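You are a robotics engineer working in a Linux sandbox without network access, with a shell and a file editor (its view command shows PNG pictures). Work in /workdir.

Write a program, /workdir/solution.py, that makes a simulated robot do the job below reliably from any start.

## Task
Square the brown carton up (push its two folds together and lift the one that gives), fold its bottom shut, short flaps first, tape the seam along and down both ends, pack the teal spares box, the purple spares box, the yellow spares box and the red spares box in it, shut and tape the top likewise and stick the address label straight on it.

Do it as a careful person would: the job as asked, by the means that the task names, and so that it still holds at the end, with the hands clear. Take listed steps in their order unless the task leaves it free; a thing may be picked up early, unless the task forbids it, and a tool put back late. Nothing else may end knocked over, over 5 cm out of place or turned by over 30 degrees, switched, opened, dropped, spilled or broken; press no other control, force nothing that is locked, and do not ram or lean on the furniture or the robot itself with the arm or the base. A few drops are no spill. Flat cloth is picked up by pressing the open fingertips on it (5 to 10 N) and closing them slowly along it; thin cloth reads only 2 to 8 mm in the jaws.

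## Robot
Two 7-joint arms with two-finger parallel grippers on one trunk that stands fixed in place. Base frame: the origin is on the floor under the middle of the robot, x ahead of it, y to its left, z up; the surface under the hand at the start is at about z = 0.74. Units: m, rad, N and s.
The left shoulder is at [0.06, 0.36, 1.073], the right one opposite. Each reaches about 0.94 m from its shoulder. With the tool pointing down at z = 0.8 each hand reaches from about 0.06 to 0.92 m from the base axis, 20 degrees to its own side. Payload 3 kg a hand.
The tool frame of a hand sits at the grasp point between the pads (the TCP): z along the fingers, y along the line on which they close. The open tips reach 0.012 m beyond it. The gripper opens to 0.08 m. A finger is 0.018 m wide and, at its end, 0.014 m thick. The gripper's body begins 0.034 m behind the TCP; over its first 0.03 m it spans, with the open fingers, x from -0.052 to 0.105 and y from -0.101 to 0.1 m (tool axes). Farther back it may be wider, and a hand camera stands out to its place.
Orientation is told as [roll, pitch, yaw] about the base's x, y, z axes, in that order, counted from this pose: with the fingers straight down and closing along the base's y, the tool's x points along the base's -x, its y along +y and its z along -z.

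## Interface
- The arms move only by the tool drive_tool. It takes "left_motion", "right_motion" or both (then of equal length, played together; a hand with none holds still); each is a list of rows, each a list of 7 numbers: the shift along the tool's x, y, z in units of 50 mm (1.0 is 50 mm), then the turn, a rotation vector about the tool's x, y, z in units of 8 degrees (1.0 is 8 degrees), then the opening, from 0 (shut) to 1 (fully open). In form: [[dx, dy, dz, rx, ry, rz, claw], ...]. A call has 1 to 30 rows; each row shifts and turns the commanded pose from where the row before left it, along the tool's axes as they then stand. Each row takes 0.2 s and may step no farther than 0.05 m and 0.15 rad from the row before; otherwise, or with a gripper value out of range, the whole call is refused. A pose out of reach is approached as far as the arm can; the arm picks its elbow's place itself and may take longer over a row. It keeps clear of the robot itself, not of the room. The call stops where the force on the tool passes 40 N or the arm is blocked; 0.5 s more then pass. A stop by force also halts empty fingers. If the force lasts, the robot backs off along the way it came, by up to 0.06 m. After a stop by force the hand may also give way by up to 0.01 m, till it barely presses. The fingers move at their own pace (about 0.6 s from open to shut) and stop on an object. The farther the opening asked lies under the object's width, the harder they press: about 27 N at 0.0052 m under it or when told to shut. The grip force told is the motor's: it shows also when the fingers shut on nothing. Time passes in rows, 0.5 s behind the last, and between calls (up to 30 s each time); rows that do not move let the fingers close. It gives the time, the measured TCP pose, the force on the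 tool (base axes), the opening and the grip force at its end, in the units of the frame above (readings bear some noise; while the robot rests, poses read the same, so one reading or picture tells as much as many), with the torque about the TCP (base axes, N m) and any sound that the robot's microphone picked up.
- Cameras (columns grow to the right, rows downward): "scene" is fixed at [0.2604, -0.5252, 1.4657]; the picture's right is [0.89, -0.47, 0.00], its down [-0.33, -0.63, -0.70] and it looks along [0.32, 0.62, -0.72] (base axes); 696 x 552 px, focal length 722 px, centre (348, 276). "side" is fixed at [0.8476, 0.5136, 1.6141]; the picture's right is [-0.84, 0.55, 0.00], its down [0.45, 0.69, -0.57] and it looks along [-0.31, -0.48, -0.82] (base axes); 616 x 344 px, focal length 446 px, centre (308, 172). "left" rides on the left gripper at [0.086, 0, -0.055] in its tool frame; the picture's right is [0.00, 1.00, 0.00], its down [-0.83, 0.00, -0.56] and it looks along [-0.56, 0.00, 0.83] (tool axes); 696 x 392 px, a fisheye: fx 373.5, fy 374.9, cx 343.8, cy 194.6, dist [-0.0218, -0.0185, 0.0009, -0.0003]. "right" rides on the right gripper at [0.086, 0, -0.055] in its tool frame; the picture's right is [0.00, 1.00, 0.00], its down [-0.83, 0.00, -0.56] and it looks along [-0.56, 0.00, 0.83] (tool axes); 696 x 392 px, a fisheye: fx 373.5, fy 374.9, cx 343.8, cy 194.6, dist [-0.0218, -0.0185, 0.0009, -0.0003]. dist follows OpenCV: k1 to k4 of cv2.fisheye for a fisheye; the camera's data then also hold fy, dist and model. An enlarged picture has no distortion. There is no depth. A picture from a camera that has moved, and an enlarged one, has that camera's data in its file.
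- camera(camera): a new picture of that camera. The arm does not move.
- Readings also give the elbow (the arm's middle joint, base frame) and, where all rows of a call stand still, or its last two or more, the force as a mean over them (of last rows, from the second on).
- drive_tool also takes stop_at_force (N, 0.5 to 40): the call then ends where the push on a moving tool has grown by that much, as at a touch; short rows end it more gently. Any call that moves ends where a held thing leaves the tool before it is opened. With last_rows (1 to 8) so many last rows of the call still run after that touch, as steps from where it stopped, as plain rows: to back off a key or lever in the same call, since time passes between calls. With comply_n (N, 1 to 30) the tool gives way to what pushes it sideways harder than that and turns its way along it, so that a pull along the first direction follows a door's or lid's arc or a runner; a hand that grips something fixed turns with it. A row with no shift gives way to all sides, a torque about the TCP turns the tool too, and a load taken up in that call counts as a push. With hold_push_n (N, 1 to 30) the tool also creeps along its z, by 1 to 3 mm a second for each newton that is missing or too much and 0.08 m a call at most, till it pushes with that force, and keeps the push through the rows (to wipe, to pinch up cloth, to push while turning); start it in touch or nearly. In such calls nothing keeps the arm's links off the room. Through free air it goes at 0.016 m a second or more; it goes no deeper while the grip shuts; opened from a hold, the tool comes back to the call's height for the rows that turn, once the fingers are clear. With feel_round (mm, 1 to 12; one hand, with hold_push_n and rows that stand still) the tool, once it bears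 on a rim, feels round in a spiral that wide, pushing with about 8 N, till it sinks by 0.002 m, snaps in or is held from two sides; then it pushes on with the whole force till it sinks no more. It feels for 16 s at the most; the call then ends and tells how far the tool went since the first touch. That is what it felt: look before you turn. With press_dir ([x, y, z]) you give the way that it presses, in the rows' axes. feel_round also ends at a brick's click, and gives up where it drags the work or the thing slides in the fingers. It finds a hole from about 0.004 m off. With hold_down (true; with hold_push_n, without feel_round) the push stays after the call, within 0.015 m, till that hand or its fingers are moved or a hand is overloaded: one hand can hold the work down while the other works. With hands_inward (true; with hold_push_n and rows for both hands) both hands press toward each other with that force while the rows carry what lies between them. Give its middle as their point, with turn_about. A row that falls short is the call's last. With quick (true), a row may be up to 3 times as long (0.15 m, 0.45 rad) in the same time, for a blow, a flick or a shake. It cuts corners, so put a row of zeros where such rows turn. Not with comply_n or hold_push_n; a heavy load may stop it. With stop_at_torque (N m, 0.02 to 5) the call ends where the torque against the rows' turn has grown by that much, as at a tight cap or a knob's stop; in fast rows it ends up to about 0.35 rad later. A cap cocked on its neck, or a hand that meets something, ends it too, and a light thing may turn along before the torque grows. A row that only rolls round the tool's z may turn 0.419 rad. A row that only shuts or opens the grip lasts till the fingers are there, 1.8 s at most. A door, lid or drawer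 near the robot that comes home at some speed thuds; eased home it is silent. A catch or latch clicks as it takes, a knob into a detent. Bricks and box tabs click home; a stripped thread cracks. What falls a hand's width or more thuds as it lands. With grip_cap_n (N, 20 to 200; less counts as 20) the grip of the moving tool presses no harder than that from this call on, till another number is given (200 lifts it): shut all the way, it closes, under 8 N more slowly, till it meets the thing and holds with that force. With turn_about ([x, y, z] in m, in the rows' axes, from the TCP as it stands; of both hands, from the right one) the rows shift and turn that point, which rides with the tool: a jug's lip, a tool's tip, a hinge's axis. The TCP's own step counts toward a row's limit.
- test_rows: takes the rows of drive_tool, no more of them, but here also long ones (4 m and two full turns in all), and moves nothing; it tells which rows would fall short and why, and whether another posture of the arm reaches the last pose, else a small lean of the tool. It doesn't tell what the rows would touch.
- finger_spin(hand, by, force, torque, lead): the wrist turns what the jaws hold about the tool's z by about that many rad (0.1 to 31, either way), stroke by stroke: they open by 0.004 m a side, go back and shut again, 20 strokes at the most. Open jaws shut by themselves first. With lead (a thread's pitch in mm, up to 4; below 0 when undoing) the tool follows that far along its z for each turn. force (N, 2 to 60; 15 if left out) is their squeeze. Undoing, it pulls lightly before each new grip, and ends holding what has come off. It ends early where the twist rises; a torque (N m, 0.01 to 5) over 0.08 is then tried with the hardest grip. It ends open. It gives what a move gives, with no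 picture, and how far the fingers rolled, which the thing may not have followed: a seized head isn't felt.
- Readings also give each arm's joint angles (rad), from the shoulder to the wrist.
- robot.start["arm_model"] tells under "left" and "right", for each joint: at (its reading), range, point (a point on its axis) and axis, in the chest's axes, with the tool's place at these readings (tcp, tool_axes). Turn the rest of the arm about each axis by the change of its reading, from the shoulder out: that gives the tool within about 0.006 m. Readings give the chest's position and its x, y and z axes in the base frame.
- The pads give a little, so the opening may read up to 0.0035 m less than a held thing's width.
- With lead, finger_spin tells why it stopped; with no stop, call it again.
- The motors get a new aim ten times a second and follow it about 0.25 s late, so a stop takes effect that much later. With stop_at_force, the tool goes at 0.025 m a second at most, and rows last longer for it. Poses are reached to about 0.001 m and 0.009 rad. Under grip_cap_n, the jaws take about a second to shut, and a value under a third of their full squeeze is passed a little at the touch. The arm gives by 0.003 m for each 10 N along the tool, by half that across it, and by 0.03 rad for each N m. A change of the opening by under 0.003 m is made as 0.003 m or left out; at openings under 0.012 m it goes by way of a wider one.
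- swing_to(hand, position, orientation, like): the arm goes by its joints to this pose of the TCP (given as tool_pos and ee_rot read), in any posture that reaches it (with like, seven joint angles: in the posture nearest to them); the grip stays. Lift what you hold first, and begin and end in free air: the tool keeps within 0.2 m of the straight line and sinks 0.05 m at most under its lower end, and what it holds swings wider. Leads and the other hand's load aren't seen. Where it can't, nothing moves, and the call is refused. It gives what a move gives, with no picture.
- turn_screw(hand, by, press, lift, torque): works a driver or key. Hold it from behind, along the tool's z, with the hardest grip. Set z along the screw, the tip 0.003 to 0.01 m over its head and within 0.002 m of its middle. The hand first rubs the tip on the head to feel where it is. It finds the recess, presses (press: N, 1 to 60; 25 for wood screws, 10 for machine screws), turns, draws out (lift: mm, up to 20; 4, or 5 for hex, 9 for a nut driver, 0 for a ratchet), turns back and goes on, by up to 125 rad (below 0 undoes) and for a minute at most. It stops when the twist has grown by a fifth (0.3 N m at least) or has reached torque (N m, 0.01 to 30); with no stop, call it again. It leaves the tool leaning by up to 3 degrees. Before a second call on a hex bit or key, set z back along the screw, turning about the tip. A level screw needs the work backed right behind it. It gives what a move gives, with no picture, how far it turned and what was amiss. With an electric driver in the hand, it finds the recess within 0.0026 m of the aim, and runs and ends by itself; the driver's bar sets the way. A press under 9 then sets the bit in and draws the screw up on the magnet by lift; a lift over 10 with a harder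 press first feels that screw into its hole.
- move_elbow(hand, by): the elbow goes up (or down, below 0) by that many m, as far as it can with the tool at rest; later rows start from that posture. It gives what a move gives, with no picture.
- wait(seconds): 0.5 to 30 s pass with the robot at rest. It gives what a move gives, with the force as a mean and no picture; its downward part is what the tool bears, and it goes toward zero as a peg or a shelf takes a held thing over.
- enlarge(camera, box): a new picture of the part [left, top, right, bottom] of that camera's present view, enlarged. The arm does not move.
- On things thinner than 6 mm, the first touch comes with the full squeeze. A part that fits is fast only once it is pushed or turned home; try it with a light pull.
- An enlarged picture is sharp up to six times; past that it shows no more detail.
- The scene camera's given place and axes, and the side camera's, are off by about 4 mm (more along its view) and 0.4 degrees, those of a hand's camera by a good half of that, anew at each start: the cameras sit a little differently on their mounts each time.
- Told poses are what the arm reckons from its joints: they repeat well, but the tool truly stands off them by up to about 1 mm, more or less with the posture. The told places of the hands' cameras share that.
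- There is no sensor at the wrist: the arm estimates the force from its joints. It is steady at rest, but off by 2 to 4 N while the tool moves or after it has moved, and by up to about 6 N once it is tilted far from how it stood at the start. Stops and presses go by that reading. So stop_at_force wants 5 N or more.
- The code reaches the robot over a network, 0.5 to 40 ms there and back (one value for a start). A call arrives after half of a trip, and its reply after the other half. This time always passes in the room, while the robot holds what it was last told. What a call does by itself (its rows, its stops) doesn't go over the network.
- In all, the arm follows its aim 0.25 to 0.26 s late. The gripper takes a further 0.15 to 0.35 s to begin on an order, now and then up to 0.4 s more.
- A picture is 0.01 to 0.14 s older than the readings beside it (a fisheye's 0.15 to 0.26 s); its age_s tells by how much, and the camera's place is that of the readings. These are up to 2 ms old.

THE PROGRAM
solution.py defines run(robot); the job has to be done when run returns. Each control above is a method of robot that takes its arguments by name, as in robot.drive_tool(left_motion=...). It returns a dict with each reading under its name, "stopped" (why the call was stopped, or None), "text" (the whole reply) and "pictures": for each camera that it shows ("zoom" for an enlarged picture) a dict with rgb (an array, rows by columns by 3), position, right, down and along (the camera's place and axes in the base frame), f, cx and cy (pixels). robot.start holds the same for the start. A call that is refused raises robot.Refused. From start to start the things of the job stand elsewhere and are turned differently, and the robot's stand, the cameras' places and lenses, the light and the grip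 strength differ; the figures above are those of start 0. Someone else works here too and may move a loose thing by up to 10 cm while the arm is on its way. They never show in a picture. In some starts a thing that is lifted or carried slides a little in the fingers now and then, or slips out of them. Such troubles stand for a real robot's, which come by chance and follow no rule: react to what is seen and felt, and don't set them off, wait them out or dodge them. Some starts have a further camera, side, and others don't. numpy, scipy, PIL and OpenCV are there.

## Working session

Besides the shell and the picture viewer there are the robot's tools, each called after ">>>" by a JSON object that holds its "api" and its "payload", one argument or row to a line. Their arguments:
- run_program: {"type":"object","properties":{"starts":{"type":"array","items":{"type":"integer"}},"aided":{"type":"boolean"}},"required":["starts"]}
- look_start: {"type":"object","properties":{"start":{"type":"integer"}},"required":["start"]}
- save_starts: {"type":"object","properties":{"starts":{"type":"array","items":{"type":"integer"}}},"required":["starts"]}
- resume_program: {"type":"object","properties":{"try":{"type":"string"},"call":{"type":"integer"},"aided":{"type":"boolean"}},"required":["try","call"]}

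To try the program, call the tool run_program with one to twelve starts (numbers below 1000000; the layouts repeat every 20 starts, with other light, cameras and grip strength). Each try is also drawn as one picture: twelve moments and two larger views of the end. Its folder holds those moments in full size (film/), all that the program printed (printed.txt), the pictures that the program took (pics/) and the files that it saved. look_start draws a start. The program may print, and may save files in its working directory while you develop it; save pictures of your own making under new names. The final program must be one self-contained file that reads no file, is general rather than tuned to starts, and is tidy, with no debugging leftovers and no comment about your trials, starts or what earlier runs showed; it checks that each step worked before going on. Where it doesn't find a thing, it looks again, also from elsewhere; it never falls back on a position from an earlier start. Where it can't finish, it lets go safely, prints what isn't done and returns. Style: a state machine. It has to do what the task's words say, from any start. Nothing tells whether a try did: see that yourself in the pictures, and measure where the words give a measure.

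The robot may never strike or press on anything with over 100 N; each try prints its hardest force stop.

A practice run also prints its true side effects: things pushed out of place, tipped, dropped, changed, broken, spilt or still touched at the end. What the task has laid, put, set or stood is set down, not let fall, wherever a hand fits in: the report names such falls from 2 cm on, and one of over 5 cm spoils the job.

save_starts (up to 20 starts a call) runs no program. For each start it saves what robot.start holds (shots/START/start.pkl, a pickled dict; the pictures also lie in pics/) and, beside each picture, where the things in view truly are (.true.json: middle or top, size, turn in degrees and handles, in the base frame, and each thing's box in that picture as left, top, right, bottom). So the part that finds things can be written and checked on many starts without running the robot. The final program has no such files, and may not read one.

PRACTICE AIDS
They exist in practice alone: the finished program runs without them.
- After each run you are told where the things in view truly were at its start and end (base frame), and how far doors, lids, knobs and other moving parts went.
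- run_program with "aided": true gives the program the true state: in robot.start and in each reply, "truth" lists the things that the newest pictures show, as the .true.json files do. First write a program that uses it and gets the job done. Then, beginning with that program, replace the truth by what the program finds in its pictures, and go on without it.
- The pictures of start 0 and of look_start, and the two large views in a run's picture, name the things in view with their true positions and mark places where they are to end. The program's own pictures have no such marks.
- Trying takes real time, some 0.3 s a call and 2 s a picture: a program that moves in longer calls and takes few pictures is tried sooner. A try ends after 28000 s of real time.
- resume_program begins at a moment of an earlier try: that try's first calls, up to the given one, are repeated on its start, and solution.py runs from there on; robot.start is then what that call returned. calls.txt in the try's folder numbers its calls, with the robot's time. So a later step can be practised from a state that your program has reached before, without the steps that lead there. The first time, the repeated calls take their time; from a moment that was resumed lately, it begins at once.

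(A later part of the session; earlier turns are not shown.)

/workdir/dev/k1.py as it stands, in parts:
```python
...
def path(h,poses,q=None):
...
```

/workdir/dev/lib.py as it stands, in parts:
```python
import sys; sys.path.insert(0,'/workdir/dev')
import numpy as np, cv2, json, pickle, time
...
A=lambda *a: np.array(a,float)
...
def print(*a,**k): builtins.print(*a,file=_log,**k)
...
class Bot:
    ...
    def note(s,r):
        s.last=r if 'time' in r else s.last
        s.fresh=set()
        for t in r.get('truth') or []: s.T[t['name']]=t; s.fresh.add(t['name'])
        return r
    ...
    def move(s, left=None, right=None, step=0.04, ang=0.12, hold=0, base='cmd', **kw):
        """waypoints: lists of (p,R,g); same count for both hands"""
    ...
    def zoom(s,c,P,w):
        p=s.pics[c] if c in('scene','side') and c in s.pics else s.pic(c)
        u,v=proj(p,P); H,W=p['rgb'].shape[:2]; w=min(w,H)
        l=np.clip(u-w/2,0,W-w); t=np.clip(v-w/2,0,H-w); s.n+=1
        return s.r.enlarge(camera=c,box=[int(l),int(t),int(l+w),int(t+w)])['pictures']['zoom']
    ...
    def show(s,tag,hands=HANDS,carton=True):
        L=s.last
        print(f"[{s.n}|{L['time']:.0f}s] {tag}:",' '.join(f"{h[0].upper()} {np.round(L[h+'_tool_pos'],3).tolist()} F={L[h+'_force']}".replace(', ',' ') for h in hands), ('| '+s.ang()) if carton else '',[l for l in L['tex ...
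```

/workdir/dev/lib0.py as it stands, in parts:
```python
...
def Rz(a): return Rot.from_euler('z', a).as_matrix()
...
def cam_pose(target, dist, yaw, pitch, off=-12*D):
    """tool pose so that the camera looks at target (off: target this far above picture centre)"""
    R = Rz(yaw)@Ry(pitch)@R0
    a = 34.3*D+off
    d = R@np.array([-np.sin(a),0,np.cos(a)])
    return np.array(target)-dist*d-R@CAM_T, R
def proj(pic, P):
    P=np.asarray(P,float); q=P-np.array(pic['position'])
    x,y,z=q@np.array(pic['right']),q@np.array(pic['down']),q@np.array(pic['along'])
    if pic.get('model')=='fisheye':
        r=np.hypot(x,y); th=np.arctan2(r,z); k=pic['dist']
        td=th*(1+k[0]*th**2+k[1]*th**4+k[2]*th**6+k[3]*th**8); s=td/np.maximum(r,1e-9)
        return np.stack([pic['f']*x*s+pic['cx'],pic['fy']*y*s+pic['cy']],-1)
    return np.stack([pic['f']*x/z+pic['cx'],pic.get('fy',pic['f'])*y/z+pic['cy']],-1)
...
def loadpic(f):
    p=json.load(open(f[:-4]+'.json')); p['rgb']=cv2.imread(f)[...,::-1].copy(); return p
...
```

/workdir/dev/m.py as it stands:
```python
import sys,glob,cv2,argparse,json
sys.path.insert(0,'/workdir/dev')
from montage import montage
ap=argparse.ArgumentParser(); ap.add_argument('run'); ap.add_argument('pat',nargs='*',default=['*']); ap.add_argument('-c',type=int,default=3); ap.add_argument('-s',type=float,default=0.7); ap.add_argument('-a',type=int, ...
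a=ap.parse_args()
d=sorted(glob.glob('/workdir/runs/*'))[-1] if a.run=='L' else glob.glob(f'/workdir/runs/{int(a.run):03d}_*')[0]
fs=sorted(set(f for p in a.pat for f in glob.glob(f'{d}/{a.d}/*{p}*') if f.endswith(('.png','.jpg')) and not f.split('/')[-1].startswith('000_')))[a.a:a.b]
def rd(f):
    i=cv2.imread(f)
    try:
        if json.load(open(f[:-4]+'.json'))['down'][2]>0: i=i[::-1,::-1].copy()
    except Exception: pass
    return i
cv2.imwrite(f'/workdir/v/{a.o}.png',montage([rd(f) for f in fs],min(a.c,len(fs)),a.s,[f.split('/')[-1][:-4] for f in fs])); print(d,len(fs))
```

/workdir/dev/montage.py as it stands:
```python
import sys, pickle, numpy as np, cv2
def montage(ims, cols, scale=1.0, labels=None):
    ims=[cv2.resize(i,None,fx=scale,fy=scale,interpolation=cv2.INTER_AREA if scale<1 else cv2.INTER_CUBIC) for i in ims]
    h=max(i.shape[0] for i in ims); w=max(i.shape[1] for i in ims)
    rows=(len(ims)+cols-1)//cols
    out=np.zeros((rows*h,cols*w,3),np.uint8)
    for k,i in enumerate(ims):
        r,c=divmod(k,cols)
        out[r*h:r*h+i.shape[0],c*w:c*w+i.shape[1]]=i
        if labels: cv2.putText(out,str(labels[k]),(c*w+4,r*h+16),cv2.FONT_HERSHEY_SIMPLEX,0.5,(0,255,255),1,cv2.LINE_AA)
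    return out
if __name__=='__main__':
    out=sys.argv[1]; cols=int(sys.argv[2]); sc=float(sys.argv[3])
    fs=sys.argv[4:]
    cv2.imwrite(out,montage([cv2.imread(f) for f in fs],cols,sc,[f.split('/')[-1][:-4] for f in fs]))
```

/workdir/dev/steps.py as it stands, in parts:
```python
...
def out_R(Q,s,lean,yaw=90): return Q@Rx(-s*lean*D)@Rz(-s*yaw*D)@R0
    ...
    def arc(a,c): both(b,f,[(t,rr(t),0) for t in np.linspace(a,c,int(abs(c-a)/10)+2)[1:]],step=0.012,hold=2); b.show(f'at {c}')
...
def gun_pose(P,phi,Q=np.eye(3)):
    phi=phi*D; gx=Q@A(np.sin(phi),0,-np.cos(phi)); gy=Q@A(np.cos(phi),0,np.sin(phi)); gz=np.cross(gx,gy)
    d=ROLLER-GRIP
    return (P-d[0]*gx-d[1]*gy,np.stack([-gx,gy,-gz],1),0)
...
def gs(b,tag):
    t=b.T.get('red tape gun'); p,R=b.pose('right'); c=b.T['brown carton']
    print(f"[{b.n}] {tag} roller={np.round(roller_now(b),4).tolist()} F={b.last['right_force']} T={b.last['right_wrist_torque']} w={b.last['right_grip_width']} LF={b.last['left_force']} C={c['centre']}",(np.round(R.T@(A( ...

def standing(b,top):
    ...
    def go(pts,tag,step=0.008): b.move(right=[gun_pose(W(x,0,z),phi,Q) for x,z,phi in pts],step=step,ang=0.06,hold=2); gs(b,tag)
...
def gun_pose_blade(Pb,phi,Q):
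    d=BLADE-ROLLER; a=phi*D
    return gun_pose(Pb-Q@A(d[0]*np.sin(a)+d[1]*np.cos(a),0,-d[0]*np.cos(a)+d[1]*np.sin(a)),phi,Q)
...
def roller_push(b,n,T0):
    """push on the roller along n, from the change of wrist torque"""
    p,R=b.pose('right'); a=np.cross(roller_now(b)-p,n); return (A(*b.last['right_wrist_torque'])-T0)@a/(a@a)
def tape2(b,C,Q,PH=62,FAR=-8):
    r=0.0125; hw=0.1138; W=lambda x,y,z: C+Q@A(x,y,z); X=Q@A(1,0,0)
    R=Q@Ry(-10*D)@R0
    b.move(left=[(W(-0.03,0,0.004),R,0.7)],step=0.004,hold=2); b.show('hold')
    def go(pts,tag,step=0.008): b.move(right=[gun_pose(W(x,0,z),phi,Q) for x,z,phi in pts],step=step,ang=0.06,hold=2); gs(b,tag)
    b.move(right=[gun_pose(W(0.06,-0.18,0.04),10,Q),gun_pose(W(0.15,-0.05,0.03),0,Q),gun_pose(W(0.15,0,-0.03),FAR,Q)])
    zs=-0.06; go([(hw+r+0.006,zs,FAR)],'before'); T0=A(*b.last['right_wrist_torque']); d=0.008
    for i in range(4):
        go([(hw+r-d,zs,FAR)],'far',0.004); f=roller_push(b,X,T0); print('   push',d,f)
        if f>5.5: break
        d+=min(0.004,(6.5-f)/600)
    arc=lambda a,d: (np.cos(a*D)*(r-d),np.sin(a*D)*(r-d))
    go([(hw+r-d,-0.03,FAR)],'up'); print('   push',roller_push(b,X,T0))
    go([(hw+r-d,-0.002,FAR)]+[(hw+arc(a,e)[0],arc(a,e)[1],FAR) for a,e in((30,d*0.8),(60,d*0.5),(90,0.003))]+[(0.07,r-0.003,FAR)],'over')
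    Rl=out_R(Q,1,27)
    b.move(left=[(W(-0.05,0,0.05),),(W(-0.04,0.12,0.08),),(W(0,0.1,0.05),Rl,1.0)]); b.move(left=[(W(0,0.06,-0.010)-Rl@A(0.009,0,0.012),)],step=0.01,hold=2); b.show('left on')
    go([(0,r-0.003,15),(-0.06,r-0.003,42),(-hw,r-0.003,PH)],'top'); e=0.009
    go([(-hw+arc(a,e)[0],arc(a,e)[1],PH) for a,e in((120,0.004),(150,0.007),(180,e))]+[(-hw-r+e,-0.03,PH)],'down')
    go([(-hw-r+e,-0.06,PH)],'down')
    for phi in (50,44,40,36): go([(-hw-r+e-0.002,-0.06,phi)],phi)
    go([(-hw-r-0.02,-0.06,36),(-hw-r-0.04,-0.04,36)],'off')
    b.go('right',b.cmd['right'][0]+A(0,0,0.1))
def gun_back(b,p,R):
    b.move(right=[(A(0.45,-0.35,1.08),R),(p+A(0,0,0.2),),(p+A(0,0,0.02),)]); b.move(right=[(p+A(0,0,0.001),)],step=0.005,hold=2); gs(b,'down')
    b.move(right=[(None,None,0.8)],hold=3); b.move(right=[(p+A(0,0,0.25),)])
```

```bash
cd /workdir; dev/L | cut -c1-200; python3 dev/m.py L left -c 2 -s 0.8 -a -2
```

```text
== /workdir/runs/051_start19
  off left 0.010 0.00 []
[1|198s] hold: L [0.505 -0.105 0.938] F=[-2.9 -0.4 25.4] R [0.548 -0.469 1.069] F=[1.5 -0.5 -4.5] | rw=87.8 lw=87.8 bw=92.2 lb=90 rb=90 fb=90.3 bb=90.3 lt? rt=0 ft? bt? C=[0.496, -0.017, 0.871] yaw -1
[3] before roller=[0.6495, -0.0288, 0.8662] F=[2.2, 2.9, -3.1] T=[0.07, 0.2, 0.11] w=0.0218 LF=[-3.4, 0.0, 25.2] C=[0.496, -0.017, 0.871] [-59.0, 18.0, 1.0] 
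[4] far roller=[0.6412, -0.0329, 0.8651] F=[4.2, 3.4, -2.8] T=[0.38, -0.45, -0.11] w=0.0218 LF=[-3.5, 0.0, 25.3] C=[0.496, -0.017, 0.871] [-59.0, 17.0, 1.0] 
   push 0.008 3.679075837205158
[5] far roller=[0.6405, -0.0335, 0.8648] F=[7.1, 4.1, -3.3] T=[0.55, -0.8, -0.05] w=0.0218 LF=[-3.5, -0.1, 25.4] C=[0.496, -0.017, 0.871] [-60.0, 17.0, 1.0] 
   push 0.012 5.648920931335916
[6] up roller=[0.6405, -0.0347, 0.8945] F=[5.6, 4.5, -3.5] T=[0.5, -0.88, -0.06] w=0.022 LF=[-3.6, -0.1, 25.4] C=[0.496, -0.017, 0.871] [-59.0, 17.0, 1.0] ['heard: rip']
   push 5.894033300003735
[7] over roller=[0.5934, -0.0576, 0.9358] F=[2.1, 3.1, -1.0] T=[0.17, 0.21, -0.02] w=0.0218 LF=[-3.2, -0.1, 25.2] C=[0.496, -0.017, 0.871] [-59.0, 17.0, 1.0] ['heard: rip']
  off left 0.010 0.01 []
[9|220s] left on: L [0.506 -0.038 0.938] F=[-6.7 0.8 27.3] R [0.648 -0.03 1.13] F=[1.3 1.3 -1.7] | rw=87.6 lw=87.6 bw=92.4 lb=90 rb=90 fb=90 bb=90.1 lt=0 rt? ft? bt? C=[0.501, -0.029, 0.87] yaw -153.0
[11] top roller=[0.4292, -0.1394, 0.9341] F=[1.2, 1.3, -0.7] T=[0.07, 0.01, 0.11] w=0.0218 LF=[-5.6, 0.0, 26.5] C=[0.501, -0.029, 0.87] [-60.0, 18.0, 1.0] ['heard: snap']
[12] down roller=[0.4328, -0.1392, 0.9054] F=[0.4, 1.5, 7.2] T=[0.69, -1.32, 0.03] w=0.025 LF=[4.8, 1.6, 23.8] C=[0.506, -0.026, 0.87] [-54.0, 26.0, 2.0] 
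[13] down roller=[0.4336, -0.1386, 0.878] F=[1.8, 2.0, 9.3] T=[0.87, -1.52, 0.16] w=0.0283 LF=[4.3, 2.2, 24.0] C=[0.506, -0.026, 0.87] [-52.0, 35.0, 2.0] 
  off right 0.005 0.06 []
[14] 50 roller=[0.4342, -0.1383, 0.8773] F=[0.3, 1.3, 10.5] T=[0.82, -1.56, -0.08] w=0.0295 LF=[4.3, 1.9, 24.0] C=[0.506, -0.026, 0.87] [-51.0, 37.0, 2.0] 
  off right 0.005 0.07 []
[15] 44 roller=[0.4359, -0.1381, 0.8771] F=[0.3, 0.0, 11.0] T=[0.97, -1.76, -0.01] w=0.0302 LF=[4.2, 1.9, 24.0] C=[0.506, -0.026, 0.87] [-50.0, 38.0, 2.0] 
  off right 0.006 0.07 []
[16] 40 roller=[0.4373, -0.1373, 0.8771] F=[-0.1, 1.9, 11.5] T=[1.07, -1.91, -0.09] w=0.0309 LF=[4.5, 1.5, 23.8] C=[0.506, -0.026, 0.87] [-50.0, 39.0, 2.0] 
  off right 0.006 0.07 []
[17] 36 roller=[0.4371, -0.1365, 0.8763] F=[-0.4, 0.4, 15.2] T=[0.89, -2.17, -0.18] w=0.0319 LF=[4.7, 1.3, 23.6] C=[0.506, -0.026, 0.87] [-48.0, 41.0, 3.0] 
[18] off roller=[0.3861, -0.1626, 0.888] F=[1.9, 0.8, 3.1] T=[0.37, -0.41, 0.08] w=0.0303 LF=[3.5, 2.3, 24.5] C=[0.506, -0.026, 0.87] [-50.0, 39.0, 1.0] 
[21] down roller=[0.7515, -0.4648, 0.7778] F=[2.1, -1.7, -0.2] T=[0.06, -0.46, 0.04] w=0.0218 LF=[3.8, 2.8, 24.9] C=[0.505, -0.026, 0.87] [-62.0, 17.0, 3.0] 
/workdir/runs/051_start19 2
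```

View /workdir/v/m.png

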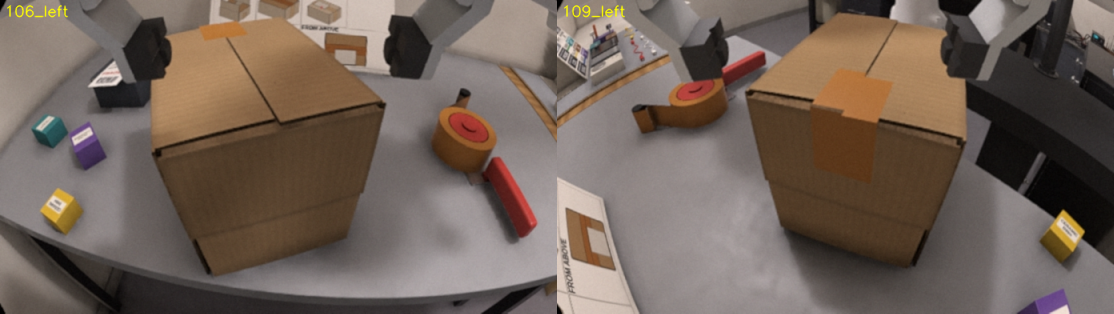

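```bash
cd /workdir; python3 - <<'EOF'
s=open('dev/lib.py').read()
s=s.replace("        s.fresh=set()\n","        s.fresh=set(); s.heard=getattr(s,'heard',[])+[l[7:] for l in r.get('text','').split('\\n') if l.startswith('heard')]\n")
s+='''
    def sounds(s): h=s.heard; s.heard=[]; return h or ''
'''
s=s.replace("[l for l in L['text'].split('\\n') if 'sound' in l or 'heard' in l] or '')","s.sounds())")
open('dev/lib.py','w').write(s)
s=open('dev/steps.py').read()
s=s.replace("[l for l in b.last['text'].split('\\n') if 'sound' in l or 'heard' in l] or '')","b.sounds())")
i=s.index("    go([(hw+r-d,-0.002,FAR)]"); j=s.index("def gun_back")
s=s[:i]+'''    t=0.006
    go([(hw+r-d,-0.002,FAR)]+[(hw+arc(a,e)[0],arc(a,e)[1],FAR) for a,e in((30,d*0.8),(60,d*0.5),(90,t))]+[(0.07,r-t,FAR)],'over')
    Rl=out_R(Q,1,27); L=W(0,0.06,0)-Rl@A(0.009,0,0.012)
    b.move(left=[(W(-0.05,0,0.05),),(W(-0.04,0.12,0.08),),(L+A(0,0,0.03),Rl,1.0)]); b.move(left=[(L+A(0,0,-0.008),)],step=0.008,hold=2); b.show('left on')
    go([(0,r-t,15)],'top'); go([(-0.06,r-t,42)],'top'); go([(-hw+0.01,r-t,PH)],'top')
    go([(-hw-0.004,r-0.004,PH),(-hw-0.011,0.005,PH),(-hw-r-0.001,-0.004,PH)],'corner'); T0=A(*b.last['right_wrist_torque'])
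    e=0.006
    for i in range(3):
        go([(-hw-r+e,-0.008,PH)],'near',0.004); f=roller_push(b,-X,T0); print('   push',e,f)
        if f>5: break
        e+=min(0.004,(6-f)/800)
    go([(-hw-r+e,-0.03,PH)],'down')
    go([(-hw-r+e,-0.06,PH)],'down')
    for phi in (50,44,40,36): go([(-hw-r+e-0.002,-0.06,phi)],phi)
    go([(-hw-r-0.02,-0.06,36),(-hw-r-0.04,-0.04,36)],'off')
    b.go('right',b.cmd['right'][0]+A(0,0,0.1))
'''+s[j:]
s=s.replace("W(-0.03,0,0.004),R,0.7)],step=0.004","W(-0.03,0,0.006),R,0.7)],step=0.004")
open('dev/steps.py','w').write(s)
EOF
```

```text
(no output)
```

>>> {"api": "resume_program", "payload": {
  "try": "047_start19",
  "call": 55,
  "aided": true
}}

```text
start 19: the program ran to its end; ended at 286 s after 38 calls; force stops 0; side effects: none; picture: runs/052_start19/film.png
truly, at the start (base frame, m): brown carton middle [0.573, -0.035, 0.742], turned -90.0 degrees; teal spares box middle [0.604, 0.352, 0.76], turned 169.0 degrees; brown carton inside top [0.528, -0.035, 0.823], turned -90.0 degrees; purple spares box middle [0.569, 0.201, 0.761], turned 141.0 degrees; yellow spares box middle [0.436, 0.169, 0.756], turned 78.0 degrees; red spares box middle [0.763, 0.076, 0.752], turned 166.0 degrees; address label middle [0.73, 0.215, 0.815], turned -90.0 degrees; brown carton back wall middle [0.573, -0.195, 0.751], turned to 178.0 degrees (shut 90.0, open 0.0); brown carton back top flap middle [0.664, -0.195, 0.751], turned to 0.0 degrees (shut 90.0, open 0.0); brown carton back bottom flap middle [0.482, -0.195, 0.751], turned to 0.0 degrees (shut 90.0, open 0.0); brown carton front top flap middle [0.664, -0.035, 0.742], turned to 0.0 degrees (shut 90.0, open 0.0); brown carton left wall middle [0.573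, -0.005, 0.748], turned to 2.0 degrees (shut 90.0, open 0.0); brown carton left top flap middle [0.66, -0.005, 0.748], turned to 0.0 degrees (shut 90.0, open 0.0); red tape gun middle [0.604, -0.441, 0.769], turned 10.0 degrees; brown carton front bottom flap middle [0.482, -0.035, 0.742], turned to 0.0 degrees (shut 90.0, open 0.0); brown carton left bottom flap middle [0.486, -0.005, 0.748], turned to 0.0 degrees (shut 90.0, open 0.0)
truly, at the end (base frame, m): brown carton middle [0.496, -0.015, 0.871], turned -152.0 degrees; teal spares box middle [0.604, 0.352, 0.76], turned 169.0 degrees; brown carton inside top [0.534, -0.088, 0.916], turned -152.0 degrees; purple spares box middle [0.569, 0.201, 0.761], turned 141.0 degrees; yellow spares box middle [0.436, 0.169, 0.756], turned 78.0 degrees; red spares box middle [0.763, 0.076, 0.752], turned 166.0 degrees; address label middle [0.73, 0.215, 0.815], turned -90.0 degrees; brown carton front bottom flap middle [0.515, -0.051, 0.922], turned to 90.3 degrees (shut 90.0, open 0.0); brown carton left bottom flap middle [0.594, -0.055, 0.918], turned to 90.0 degrees (shut 90.0, open 0.0); brown carton right bottom flap middle [0.469, -0.123, 0.918], turned to 90.1 degrees (shut 90.0, open 0.0); red tape gun middle [0.604, -0.44, 0.769], turned 10.0 degrees; brown carton back bottom flap middle [0.548, -0.127, 0.922], turned to 90.1 degrees (shut 90.0, open 0.0); brown carton left wall middle [0.63, -0.038, 0.871], turned to 87.8 degrees (shut 90.0, open 0.0); brown carton right wall middle [0.432, -0.141, 0.871], turned to 87.8 degrees (shut 90.0, open 0.0); brown carton front top flap middle [0.496, -0.016, 0.78], turned to 1.0 degrees (shut 90.0, open 0.0); brown carton back wall middle [0.566, -0.163, 0.871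], turned to 92.2 degrees (shut 90.0, open 0.0)
truly, parts that move: brown carton back wall turns from 90 (shut) to 0 (open) degrees: 178 at the start, 92.2 to 178 on the way, 92.2 at the end; brown carton back top flap turns from 90 (shut) to 0 (open) degrees: 0 at the start, 0 to 0.4 on the way, 0.4 at the end; brown carton back bottom flap turns from 90 (shut) to 0 (open) degrees: 0 at the start, 0 to 90.3 on the way, 90.1 at the end; brown carton front top flap turns from 90 (shut) to 0 (open) degrees: 0 at the start, 0 to 1 on the way, 1 at the end; brown carton left wall turns from 90 (shut) to 0 (open) degrees: 2 at the start, 2 to 87.8 on the way, 87.8 at the end; brown carton left top flap turns from 90 (shut) to 0 (open) degrees: 0 at the start, 0 to 0 on the way, 0 at the end; brown carton front bottom flap turns from 90 (shut) to 0 (open) degrees: 0 at the start, 0 to 90.3 on the way, 90.3 at the end; brown carton left bottom flap turns from 90 (shut) to 0 (open) degrees: 0 at the start, 0 to 90.1 on the way, 90 at the end
```

```bash
cd /workdir; dev/L | cut -c1-200; python3 dev/m.py L left -c 2 -s 0.8 -a -2
```

```text
== /workdir/runs/052_start19
  off left 0.008 0.00 []
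[1|198s] hold: L [0.505 -0.105 0.938] F=[-3.8 0.0 23.9] R [0.548 -0.469 1.069] F=[1.5 -0.5 -4.5] | rw=87.8 lw=87.8 bw=92.2 lb=90 rb=90 fb=90.3 bb=90.3 lt? rt=0 ft? bt? C=[0.496, -0.017, 0.871] yaw -15
[3] before roller=[0.65, -0.028, 0.866] F=[3.2, 2.4, -2.4] T=[0.03, 0.12, 0.27] w=0.0218 LF=[-3.3, -0.6, 23.2] C=[0.496, -0.017, 0.871] [-59.0, 17.0, 1.0] 
[4] far roller=[0.6413, -0.0327, 0.8657] F=[4.9, 3.8, -2.7] T=[0.31, -0.48, 0.12] w=0.0218 LF=[-3.5, -0.7, 23.2] C=[0.496, -0.017, 0.871] [-59.0, 17.0, 1.0] 
   push 0.008 3.380026831672147
[5] far roller=[0.6407, -0.0334, 0.8654] F=[6.3, 4.8, -2.0] T=[0.48, -0.79, -0.01] w=0.0218 LF=[-3.6, -0.7, 23.3] C=[0.496, -0.017, 0.871] [-59.0, 17.0, 1.0] 
   push 0.012 5.170202450930033
[6] far roller=[0.6394, -0.0343, 0.8651] F=[7.6, 5.1, -2.9] T=[0.55, -0.86, 0.05] w=0.0221 LF=[-3.7, -0.6, 23.4] C=[0.496, -0.017, 0.871] [-59.0, 18.0, 1.0] 
   push 0.014216329248449946 5.641544909936185
[7] up roller=[0.6389, -0.0353, 0.8946] F=[5.7, 4.1, -3.3] T=[0.54, -0.78, -0.09] w=0.0221 LF=[-3.6, -0.6, 23.5] C=[0.496, -0.017, 0.871] [-59.0, 18.0, 2.0] ['rip']
   push 5.2594592914489064
[8] over roller=[0.5926, -0.0574, 0.9355] F=[2.0, 3.0, 4.0] T=[0.01, 0.37, 0.01] w=0.0218 LF=[-3.0, -0.8, 23.1] C=[0.496, -0.017, 0.871] [-60.0, 17.0, 1.0] ['rip, rip, rip']
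  off left 0.008 0.01 []
[10|221s] left on: L [0.506 -0.038 0.939] F=[-3.1 -0.3 27.4] R [0.648 -0.03 1.129] F=[2.2 1.6 5.1] | rw=87.7 lw=87.7 bw=92.3 lb=90.1 rb=90 fb=90.3 bb=90.3 lt=0 rt? ft? bt? C=[0.496, -0.018, 0.871] yaw
[11] top roller=[0.5321, -0.0873, 0.9353] F=[2.9, 2.9, 6.5] T=[0.15, -0.27, 0.06] w=0.0218 LF=[-3.8, -1.4, 27.7] C=[0.496, -0.018, 0.871] [-60.0, 18.0, 1.0] ['rip, rip, rip']
[12] top roller=[0.4785, -0.1159, 0.9335] F=[2.2, 1.7, 0.8] T=[0.16, -0.05, 0.05] w=0.0221 LF=[-3.9, -1.2, 27.7] C=[0.496, -0.018, 0.871] [-59.0, 18.0, 0.0] ['rip, rip, rip']
[13] top roller=[0.4397, -0.1347, 0.9333] F=[2.2, 2.5, 2.6] T=[0.29, -0.56, 0.0] w=0.022 LF=[-4.4, -0.7, 28.2] C=[0.496, -0.018, 0.871] [-59.0, 19.0, 1.0] ['rip, rip']
[14] corner roller=[0.4169, -0.1468, 0.9201] F=[0.4, 0.9, -3.1] T=[-0.09, 0.63, 0.01] w=0.0218 LF=[-3.1, -1.6, 27.3] C=[0.496, -0.018, 0.871] [-59.0, 17.0, 0.0] 
[15] near roller=[0.4185, -0.1442, 0.9126] F=[-4.7, -0.6, -2.9] T=[-0.21, 1.06, 0.06] w=0.0221 LF=[-2.5, -1.6, 27.3] C=[0.496, -0.018, 0.871] [-60.0, 16.0, -0.0] ['rip']
   push 0.006 3.4227221185327115
[16] near roller=[0.4208, -0.1432, 0.9129] F=[-5.5, -1.8, -1.6] T=[-0.38, 1.01, -0.14] w=0.0224 LF=[-2.4, -1.7, 27.4] C=[0.497, -0.018, 0.871] [-59.0, 15.0, 0.0] 
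   push 0.00922159735183411 3.651821685881881
[17] near roller=[0.424, -0.142, 0.9126] F=[-4.1, -2.2, -2.2] T=[-0.29, 1.03, -0.03] w=0.0229 LF=[-2.4, -1.5, 27.4] C=[0.497, -0.018, 0.871] [-60.0, 14.0, 0.0] ['rip']
   push 0.01215682024448176 3.4845560502830306
[18] down roller=[0.4265, -0.1403, 0.8898] F=[-5.4, -0.4, -1.9] T=[-0.46, 1.03, -0.13] w=0.0233 LF=[-2.4, -1.3, 27.4] C=[0.497, -0.018, 0.871] [-61.0, 13.0, 0.0] ['rip']
[19] down roller=[0.4265, -0.14, 0.8605] F=[-5.0, -0.8, -1.2] T=[-0.46, 1.09, -0.11] w=0.0233 LF=[-2.3, -1.4, 27.4] C=[0.497, -0.018, 0.871] [-61.0, 12.0, 0.0] 
[20] 50 roller=[0.429, -0.14, 0.8646] F=[0.1, 0.6, -3.6] T=[-0.13, 0.62, 0.02] w=0.0233 LF=[-2.7, -1.5, 27.3] C=[0.497, -0.018, 0.871] [-60.0, 12.0, 0.0] 
[21] 44 roller=[0.426, -0.1415, 0.8644] F=[-5.5, -1.1, 0.8] T=[-0.43, 0.66, -0.05] w=0.0233 LF=[-2.1, -1.3, 27.1] C=[0.497, -0.018, 0.871] [-60.0, 12.0, 0.0] 
[22] 40 roller=[0.4242, -0.1423, 0.8645] F=[-9.1, -2.3, 3.7] T=[-0.48, 0.89, -0.2] w=0.0233 LF=[-0.1, -0.8, 26.5] C=[0.498, -0.017, 0.871] [-61.0, 12.0, -1.0] 
[23] 36 roller=[0.4222, -0.1422, 0.8655] F=[-13.3, -4.1, 9.2] T=[-0.51, 0.98, -0.22] w=0.0237 LF=[1.1, -0.6, 26.1] C=[0.498, -0.017, 0.871] [-61.0, 11.0, -1.0] 
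[24] off roller=[0.3839, -0.1633, 0.8855] F=[1.6, 1.7, -3.7] T=[0.03, 0.38, -0.13] w=0.0235 LF=[-0.6, -0.3, 27.0] C=[0.498, -0.017, 0.871] [-61.0, 12.0, -1.0] 
[27] down roller=[0.7516, -0.4651, 0.7763] F=[1.6, -1.1, -1.1] T=[0.01, -0.19, 0.01] w=0.0218 LF=[-0.5, -0.3, 26.4] C=[0.498, -0.017, 0.871] [-60.0, 17.0, 2.0] ['snap']
/workdir/runs/052_start19 2
```

View /workdir/v/m.png

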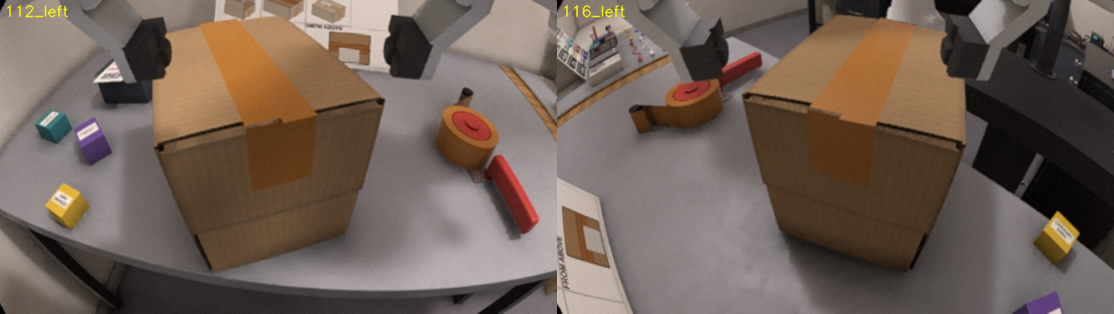

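```bash
cd /workdir; cat > dev/exp.py <<'EOF'
from steps import *
def main(b):
    C,Q=A(0.533,-0.089,0.9235),Rz(27*D); r=0.0125; hw=0.1138; b.grip['right']=0
    W=lambda x,y,z: C+Q@A(x,y,z)
    def go(pts,tag,step=0.008): b.move(right=[gun_pose(W(x,0,z),phi,Q) for x,z,phi in pts],step=step,ang=0.06,hold=2); gs(b,tag)
    def gb(e,z,phi): b.move(right=[gun_pose_blade(W(-hw+e,0,z+0.025),phi,Q)],step=0.004,ang=0.03,hold=2); gs(b,(e,z,phi))
    b.cmd['right']=gun_pose(W(-hw-r+0.006,0,-0.03),62,Q)[:2]
    go([(-hw-r+0.006,-0.04,62)],'down')
    for phi in (50,40): go([(-hw-r+0.003,-0.04,phi)],phi)
    for phi in (35,30,25,20): gb(0.003,-0.04,phi)
    for z in (-0.05,-0.06,-0.07): gb(0.003,z,27)
    for k in range(1,6): go([(-hw-r-0.03*k,-0.06,30)],'off')
EOF
```

```text
(no output)
```

>>> {"api": "resume_program", "payload": {
  "try": "052_start19",
  "call": 70,
  "aided": true
}}

```text
start 19: the program ran to its end; ended at 257 s after 11 calls; force stops 1, the hardest at 46 N; side effects: spares front bottom is still touched; sc gun is still touched; picture: runs/053_start19/film.png
truly, at the start (base frame, m): brown carton middle [0.573, -0.035, 0.742], turned -90.0 degrees; teal spares box middle [0.604, 0.352, 0.76], turned 169.0 degrees; brown carton inside top [0.528, -0.035, 0.823], turned -90.0 degrees; purple spares box middle [0.569, 0.201, 0.761], turned 141.0 degrees; yellow spares box middle [0.436, 0.169, 0.756], turned 78.0 degrees; red spares box middle [0.763, 0.076, 0.752], turned 166.0 degrees; address label middle [0.73, 0.215, 0.815], turned -90.0 degrees; brown carton back wall middle [0.573, -0.195, 0.751], turned to 178.0 degrees (shut 90.0, open 0.0); brown carton back top flap middle [0.664, -0.195, 0.751], turned to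 0.0 degrees (shut 90.0, open 0.0); brown carton back bottom flap middle [0.482, -0.195, 0.751], turned to 0.0 degrees (shut 90.0, open 0.0); brown carton front top flap middle [0.664, -0.035, 0.742], turned to 0.0 degrees (shut 90.0, open 0.0); brown carton left wall middle [0.573, -0.005, 0.748], turned to 2.0 degrees (shut 90.0, open 0.0); brown carton left top flap middle [0.66, -0.005, 0.748], turned to 0.0 degrees (shut 90.0, open 0.0); red tape gun middle [0.604, -0.441, 0.769], turned 10.0 degrees; brown carton front bottom flap middle [0.482, -0.035, 0.742], turned to 0.0 degrees (shut 90.0, open 0.0); brown carton left bottom flap middle [0.486, -0.005, 0.748], turned to 0.0 degrees (shut 90.0, open 0.0)
truly, at the end (base frame, m): brown carton middle [0.498, -0.018, 0.871], turned -153.0 degrees; teal spares box middle [0.604, 0.352, 0.76], turned 169.0 degrees; brown carton inside top [0.535, -0.091, 0.916], turned -153.0 degrees; purple spares box middle [0.569, 0.201, 0.761], turned 141.0 degrees; yellow spares box middle [0.436, 0.169, 0.756], turned 78.0 degrees; red spares box middle [0.763, 0.076, 0.752], turned 166.0 degrees; address label middle [0.73, 0.215, 0.815], turned -90.0 degrees; brown carton front bottom flap middle [0.516, -0.054, 0.922], turned to 90.3 degrees (shut 90.0, open 0.0); red tape gun middle [0.397, -0.157, 1.047], turned 25.0 degrees; brown carton left bottom flap middle [0.595, -0.059, 0.918], turned to 90.0 degrees (shut 90.0, open 0.0); brown carton right bottom flap middle [0.469, -0.126, 0.918], turned to 90.1 degrees (shut 90.0, open 0.0); brown carton back bottom flap middle [0.548, -0.13, 0.922], turned to 90.1 degrees (shut 90.0, open 0.0); brown carton left wall middle [0.632, -0.042, 0.871], turned to 87.7 degrees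 (shut 90.0, open 0.0); brown carton right wall middle [0.432, -0.143, 0.871], turned to 87.7 degrees (shut 90.0, open 0.0); brown carton back wall middle [0.566, -0.167, 0.871], turned to 92.3 degrees (shut 90.0, open 0.0); brown carton left top flap middle [0.632, -0.042, 0.784], turned to 0.0 degrees (shut 90.0, open 0.0)
truly, parts that move: brown carton back wall turns from 90 (shut) to 0 (open) degrees: 178 at the start, 92.2 to 178 on the way, 92.3 at the end; brown carton back top flap turns from 90 (shut) to 0 (open) degrees: 0 at the start, 0 to 0 on the way, 0 at the end; brown carton back bottom flap turns from 90 (shut) to 0 (open) degrees: 0 at the start, 0 to 90.3 on the way, 90.1 at the end; brown carton front top flap turns from 90 (shut) to 0 (open) degrees: 0 at the start, 0 to 0 on the way, 0 at the end; brown carton left wall turns from 90 (shut) to 0 (open) degrees: 2 at the start, 2 to 87.8 on the way, 87.7 at the end; brown carton left top flap turns from 90 (shut) to 0 (open) degrees: 0 at the start, 0 to 0 on the way, 0 at the end; brown carton front bottom flap turns from 90 (shut) to 0 (open) degrees: 0 at the start, 0 to 90.3 on the way, 90.3 at the end; brown carton left bottom flap turns from 90 (shut) to 0 (open) degrees: 0 at the start, 0 to 90.1 on the way, 90 at the end
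```

```bash
cd /workdir; dev/L | cut -c1-200
```

```text
== /workdir/runs/053_start19
  off right 0.024 0.03 []
[1] down roller=[0.4191, -0.1445, 0.9034] F=[-3.5, -0.9, -2.0] T=[-0.33, 0.88, 0.04] w=0.0222 LF=[-2.8, -1.3, 27.5] C=[0.496, -0.018, 0.871] [-60.0, 16.0, 1.0] ['rip', 'rip']
  off right 0.024 0.01 []
[2] 50 roller=[0.4201, -0.1449, 0.9063] F=[-1.2, 1.1, -3.8] T=[-0.21, 0.67, -0.12] w=0.0222 LF=[-2.7, -1.4, 27.6] C=[0.496, -0.018, 0.871] [-60.0, 16.0, -0.0] 
  off right 0.024 0.01 []
[3] 40 roller=[0.4204, -0.1446, 0.9076] F=[0.1, 0.9, -3.3] T=[-0.14, 0.54, -0.11] w=0.0222 LF=[-2.8, -1.4, 27.6] C=[0.496, -0.018, 0.871] [-60.0, 16.0, 0.0] ['rip']
  off right 0.024 0.01 []
[4] (0.003, -0.04, 35) roller=[0.4207, -0.1452, 0.9096] F=[2.3, 1.2, -3.5] T=[0.08, 0.34, 0.0] w=0.0222 LF=[-3.0, -1.3, 27.8] C=[0.497, -0.018, 0.871] [-60.0, 16.0, 0.0] 
  off right 0.024 0.01 []
[5] (0.003, -0.04, 30) roller=[0.4173, -0.1454, 0.9098] F=[1.8, 2.7, -2.8] T=[-0.05, 0.21, 0.12] w=0.0222 LF=[-3.4, -1.1, 28.2] C=[0.497, -0.018, 0.871] [-60.0, 16.0, 0.0] 
  off right 0.024 0.01 []
[6] (0.003, -0.04, 25) roller=[0.4156, -0.1467, 0.9118] F=[1.1, 1.6, -2.8] T=[-0.04, 0.14, -0.05] w=0.0222 LF=[-2.9, -1.1, 27.7] C=[0.497, -0.018, 0.871] [-60.0, 16.0, 1.0] 
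  off right 0.024 0.01 []
[7] (0.003, -0.04, 20) roller=[0.4155, -0.148, 0.9133] F=[1.7, 1.3, -3.5] T=[0.17, 0.13, 0.03] w=0.0222 LF=[-2.9, -1.3, 27.7] C=[0.497, -0.018, 0.871] [-60.0, 16.0, 0.0] 
  off right 0.024 0.00 []
[8] (0.003, -0.05, 27) roller=[0.4167, -0.1477, 0.9009] F=[1.7, 1.1, -3.1] T=[-0.02, 0.2, 0.03] w=0.0222 LF=[-3.0, -1.3, 27.7] C=[0.497, -0.018, 0.871] [-60.0, 16.0, -0.0] 
  off right 0.030 0.01 []
[9] (0.003, -0.06, 27) roller=[0.415, -0.1471, 0.8976] F=[-9.2, -2.3, 22.0] T=[-0.08, 0.06, 0.03] w=0.0218 LF=[-1.1, -2.0, 26.6] C=[0.497, -0.018, 0.871] [-59.0, 17.0, -0.0] ['snap']
STOP stopped in row 3 (right hand): the force on the tool passed its limit at 46 N (the reading
HALT
```

```bash
cd /workdir; tail -1 runs/052_start19/calls.txt; cat > dev/exp.py <<'EOF'
from steps import *
def main(b):
    G=A(0.604,-0.44,0.769); Qg=Rz(10*D)
    for tgt,pitch,yaw,dist in (((0.085,-0.02,0.02),34,10,0.22),((0.1,-0.03,0.0),10,100,0.2),((0.11,-0.02,0.0),0,-70,0.2)):
        P=G+Qg@A(*tgt); p,R=cam_pose(P,dist,yaw*D,pitch*D,-8*D)
        b.go('right',A(p[0],p[1],1.0),R); b.go('right',p,hold=2); b.zoom('right',P,330); b.go('right',A(p[0],p[1],1.0))
    print(b.T.get('red tape gun'))
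EOF
```

```text
93 286.3 s drive_tool
```

>>> {"api": "resume_program", "payload": {
  "try": "052_start19",
  "call": 93,
  "aided": true
}}

```text
start 19: the program ran to its end; ended at 289 s after 2 calls; force stops 0; side effects: none; picture: runs/054_start19/film.png
truly, at the start (base frame, m): brown carton middle [0.573, -0.035, 0.742], turned -90.0 degrees; teal spares box middle [0.604, 0.352, 0.76], turned 169.0 degrees; brown carton inside top [0.528, -0.035, 0.823], turned -90.0 degrees; purple spares box middle [0.569, 0.201, 0.761], turned 141.0 degrees; yellow spares box middle [0.436, 0.169, 0.756], turned 78.0 degrees; red spares box middle [0.763, 0.076, 0.752], turned 166.0 degrees; address label middle [0.73, 0.215, 0.815], turned -90.0 degrees; brown carton back wall middle [0.573, -0.195, 0.751], turned to 178.0 degrees (shut 90.0, open 0.0); brown carton back top flap middle [0.664, -0.195, 0.751], turned to 0.0 degrees (shut 90.0, open 0.0); brown carton back bottom flap middle [0.482, -0.195, 0.751], turned to 0.0 degrees (shut 90.0, open 0.0); brown carton front top flap middle [0.664, -0.035, 0.742], turned to 0.0 degrees (shut 90.0, open 0.0); brown carton left wall middle [0.573, -0.005, 0.748], turned to 2.0 degrees (shut 90.0, open 0.0); brown carton left top flap middle [0.66, -0.005, 0.748], turned to 0.0 degrees (shut 90.0, open 0.0); red tape gun middle [0.604, -0.441, 0.769], turned 10.0 degrees; brown carton front bottom flap middle [0.482, -0.035, 0.742], turned to 0.0 degrees (shut 90.0, open 0.0); brown carton left bottom flap middle [0.486, -0.005, 0.748], turned to 0.0 degrees (shut 90.0, open 0.0)
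truly, at the end (base frame, m): brown carton middle [0.496, -0.015, 0.871], turned -152.0 degrees; teal spares box middle [0.604, 0.352, 0.76], turned 169.0 degrees; brown carton inside top [0.534, -0.088, 0.916], turned -152.0 degrees; purple spares box middle [0.569, 0.201, 0.761], turned 141.0 degrees; yellow spares box middle [0.436, 0.169, 0.756], turned 78.0 degrees; red spares box middle [0.763, 0.076, 0.752], turned 166.0 degrees; address label middle [0.73, 0.215, 0.815], turned -90.0 degrees; brown carton front bottom flap middle [0.515, -0.051, 0.922], turned to 90.3 degrees (shut 90.0, open 0.0); red tape gun middle [0.604, -0.44, 0.769], turned 10.0 degrees; brown carton left bottom flap middle [0.594, -0.055, 0.918], turned to 90.0 degrees (shut 90.0, open 0.0); brown carton right bottom flap middle [0.469, -0.123, 0.918], turned to 90.1 degrees (shut 90.0, open 0.0); brown carton back bottom flap middle [0.548, -0.127, 0.922], turned to 90.1 degrees (shut 90.0, open 0.0); brown carton left wall middle [0.63, -0.038, 0.871], turned to 87.8 degrees (shut 90.0, open 0.0); brown carton right wall middle [0.432, -0.141, 0.871], turned to 87.8 degrees (shut 90.0, open 0.0); brown carton front top flap middle [0.496, -0.016, 0.78], turned to 1.0 degrees (shut 90.0, open 0.0); brown carton back wall middle [0.566, -0.163, 0.871], turned to 92.2 degrees (shut 90.0, open 0.0)
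truly, parts that move: brown carton back wall turns from 90 (shut) to 0 (open) degrees: 178 at the start, 92.2 to 178 on the way, 92.2 at the end; brown carton back top flap turns from 90 (shut) to 0 (open) degrees: 0 at the start, 0 to 0.4 on the way, 0.4 at the end; brown carton back bottom flap turns from 90 (shut) to 0 (open) degrees: 0 at the start, 0 to 90.3 on the way, 90.1 at the end; brown carton front top flap turns from 90 (shut) to 0 (open) degrees: 0 at the start, -0.7 to 1 on the way, 1 at the end; brown carton left wall turns from 90 (shut) to 0 (open) degrees: 2 at the start, 2 to 87.8 on the way, 87.8 at the end; brown carton left top flap turns from 90 (shut) to 0 (open) degrees: 0 at the start, 0 to 0 on the way, 0 at the end; brown carton front bottom flap turns from 90 (shut) to 0 (open) degrees: 0 at the start, 0 to 90.3 on the way, 90.3 at the end; brown carton left bottom flap turns from 90 (shut) to 0 (open) degrees: 0 at the start, 0 to 90.1 on the way, 90 at the end
```

```bash
cd /workdir; dev/L | cut -c1-400; python3 - <<'EOF'
import sys,glob; sys.path.insert(0,'/workdir/dev')
from lib import *
d=sorted(glob.glob('/workdir/runs/*'))[-1]; fs=sorted(glob.glob(d+'/pics/*zoom.png'))[-3:]
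G=A(0.604,-0.44,0.769); Qg=Rz(10*D); p=loadpic(fs[0])
gx,gy=np.meshgrid(np.arange(-0.04,0.2,0.00035),np.arange(0.09,-0.11,-0.00035))
P=G+np.stack([gx,gy,np.full_like(gx,0.024)],-1)@Qg.T; uv=proj(p,P).astype(np.float32)
im=cv2.remap(p['rgb'][...,::-1].copy(),uv[...,0],uv[...,1],cv2.INTER_LINEAR)
for x in np.arange(0,0.2,0.02): cv2.line(im,(int((x+0.04)/0.00035),0),(int((x+0.04)/0.00035),8),(255,255,255)); cv2.putText(im,f'{x*1000:.0f}',(int((x+0.04)/0.00035),20),0,0.4,(255,255,255))
for y in np.arange(-0.1,0.09,0.02): cv2.line(im,(0,int((0.09-y)/0.00035)),(8,int((0.09-y)/0.00035)),(255,255,255)); cv2.putText(im,f'{y*1000:.0f}',(10,int((0.09-y)/0.00035)),0,0.4,(255,255,255))
o=[cv2.resize(cv2.imread(f),(286,286)) for f in fs[1:]]
cv2.imwrite('/workdir/v/m.png',np.hstack([im,cv2.resize(np.vstack(o),(286,im.shape[0]))]))
EOF
```

```text
== /workdir/runs/054_start19
REACH ['right hand out of reach, approached as far as the arm can: row 6 (row 6: the arm is stretched; short by 0.025 m and 0.07 rad)']
HALTTraceback (most recent call last):
  File "<stdin>", line 4, in <module>
IndexError: list index out of range
```

View /workdir/v/m.png

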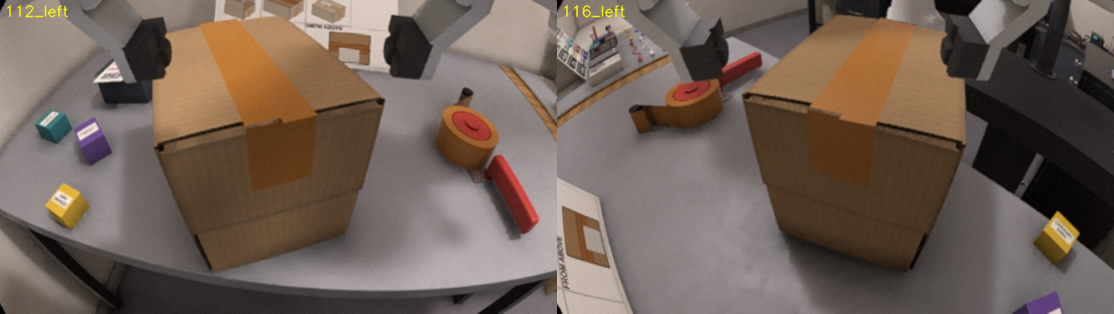

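```bash
cd /workdir; python3 - <<'EOF'
import sys,glob; sys.path.insert(0,'/workdir/dev')
from lib import *
from montage import montage
G=A(0.604,-0.44,0.769); Qg=Rz(10*D); P=G+Qg@A(0.11,-0.03,0)
out=[]
for f in sorted(glob.glob('/workdir/runs/0[0-3]*start19/pics/*.json')):
    if 'true' in f: continue
    p=json.load(open(f))
    if 'position' not in p: continue
    d=np.linalg.norm(P-A(*p['position'])); 
    if (P-A(*p['position']))@A(*p['along'])<0: continue
    uv=proj(p,P)
    if abs(uv[0]-p['cx'])<600 and 0<uv[0]<696 and 0<uv[1]<696 and p['f']/d>3000: out.append((f,round(p['f']/d),np.round(Qg.T@(A(*p['position'])-P),2)))
for o in out: print(*o)
EOF
```

```text
(no output)
```

```bash
cd /workdir; python3 - <<'EOF'
import sys,glob; sys.path.insert(0,'/workdir/dev')
from lib import *
for d in sorted(glob.glob('/workdir/runs/0[0-3]*')):
  z=[f for f in sorted(glob.glob(d+'/pics/*zoom.json'))]
  o=[]
  for f in z:
    p=json.load(open(f))
    if p['position'][1]<-0.2 and p['position'][2]<1.3: o.append((f.split('/')[-1][:3],np.round(p['position'],2).tolist()))
  if o: print(d,o[:8])
EOF
```

```text
/workdir/runs/003_start0 [('011', [0.59, -0.58, 0.97])]
/workdir/runs/004_start0 [('003', [0.66, -0.3, 1.02]), ('006', [0.54, -0.32, 1.15]), ('020', [0.47, -0.25, 1.06]), ('024', [0.47, -0.25, 1.06])]
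/workdir/runs/009_start19 [('010', [0.26, -0.3, 0.93])]
```

```bash
cd /workdir; python3 - <<'EOF'
import cv2,numpy as np
fs=['runs/004_start0/pics/003_zoom.png','runs/003_start0/pics/011_zoom.png']
im=[cv2.imread(f) for f in fs]; print([i.shape for i in im])
cv2.imwrite('v/m.png',np.hstack([cv2.resize(i,(int(i.shape[1]*640/i.shape[0]),640)) for i in im]))
EOF
```

```text
[(696, 696, 3), (696, 696, 3)]
```

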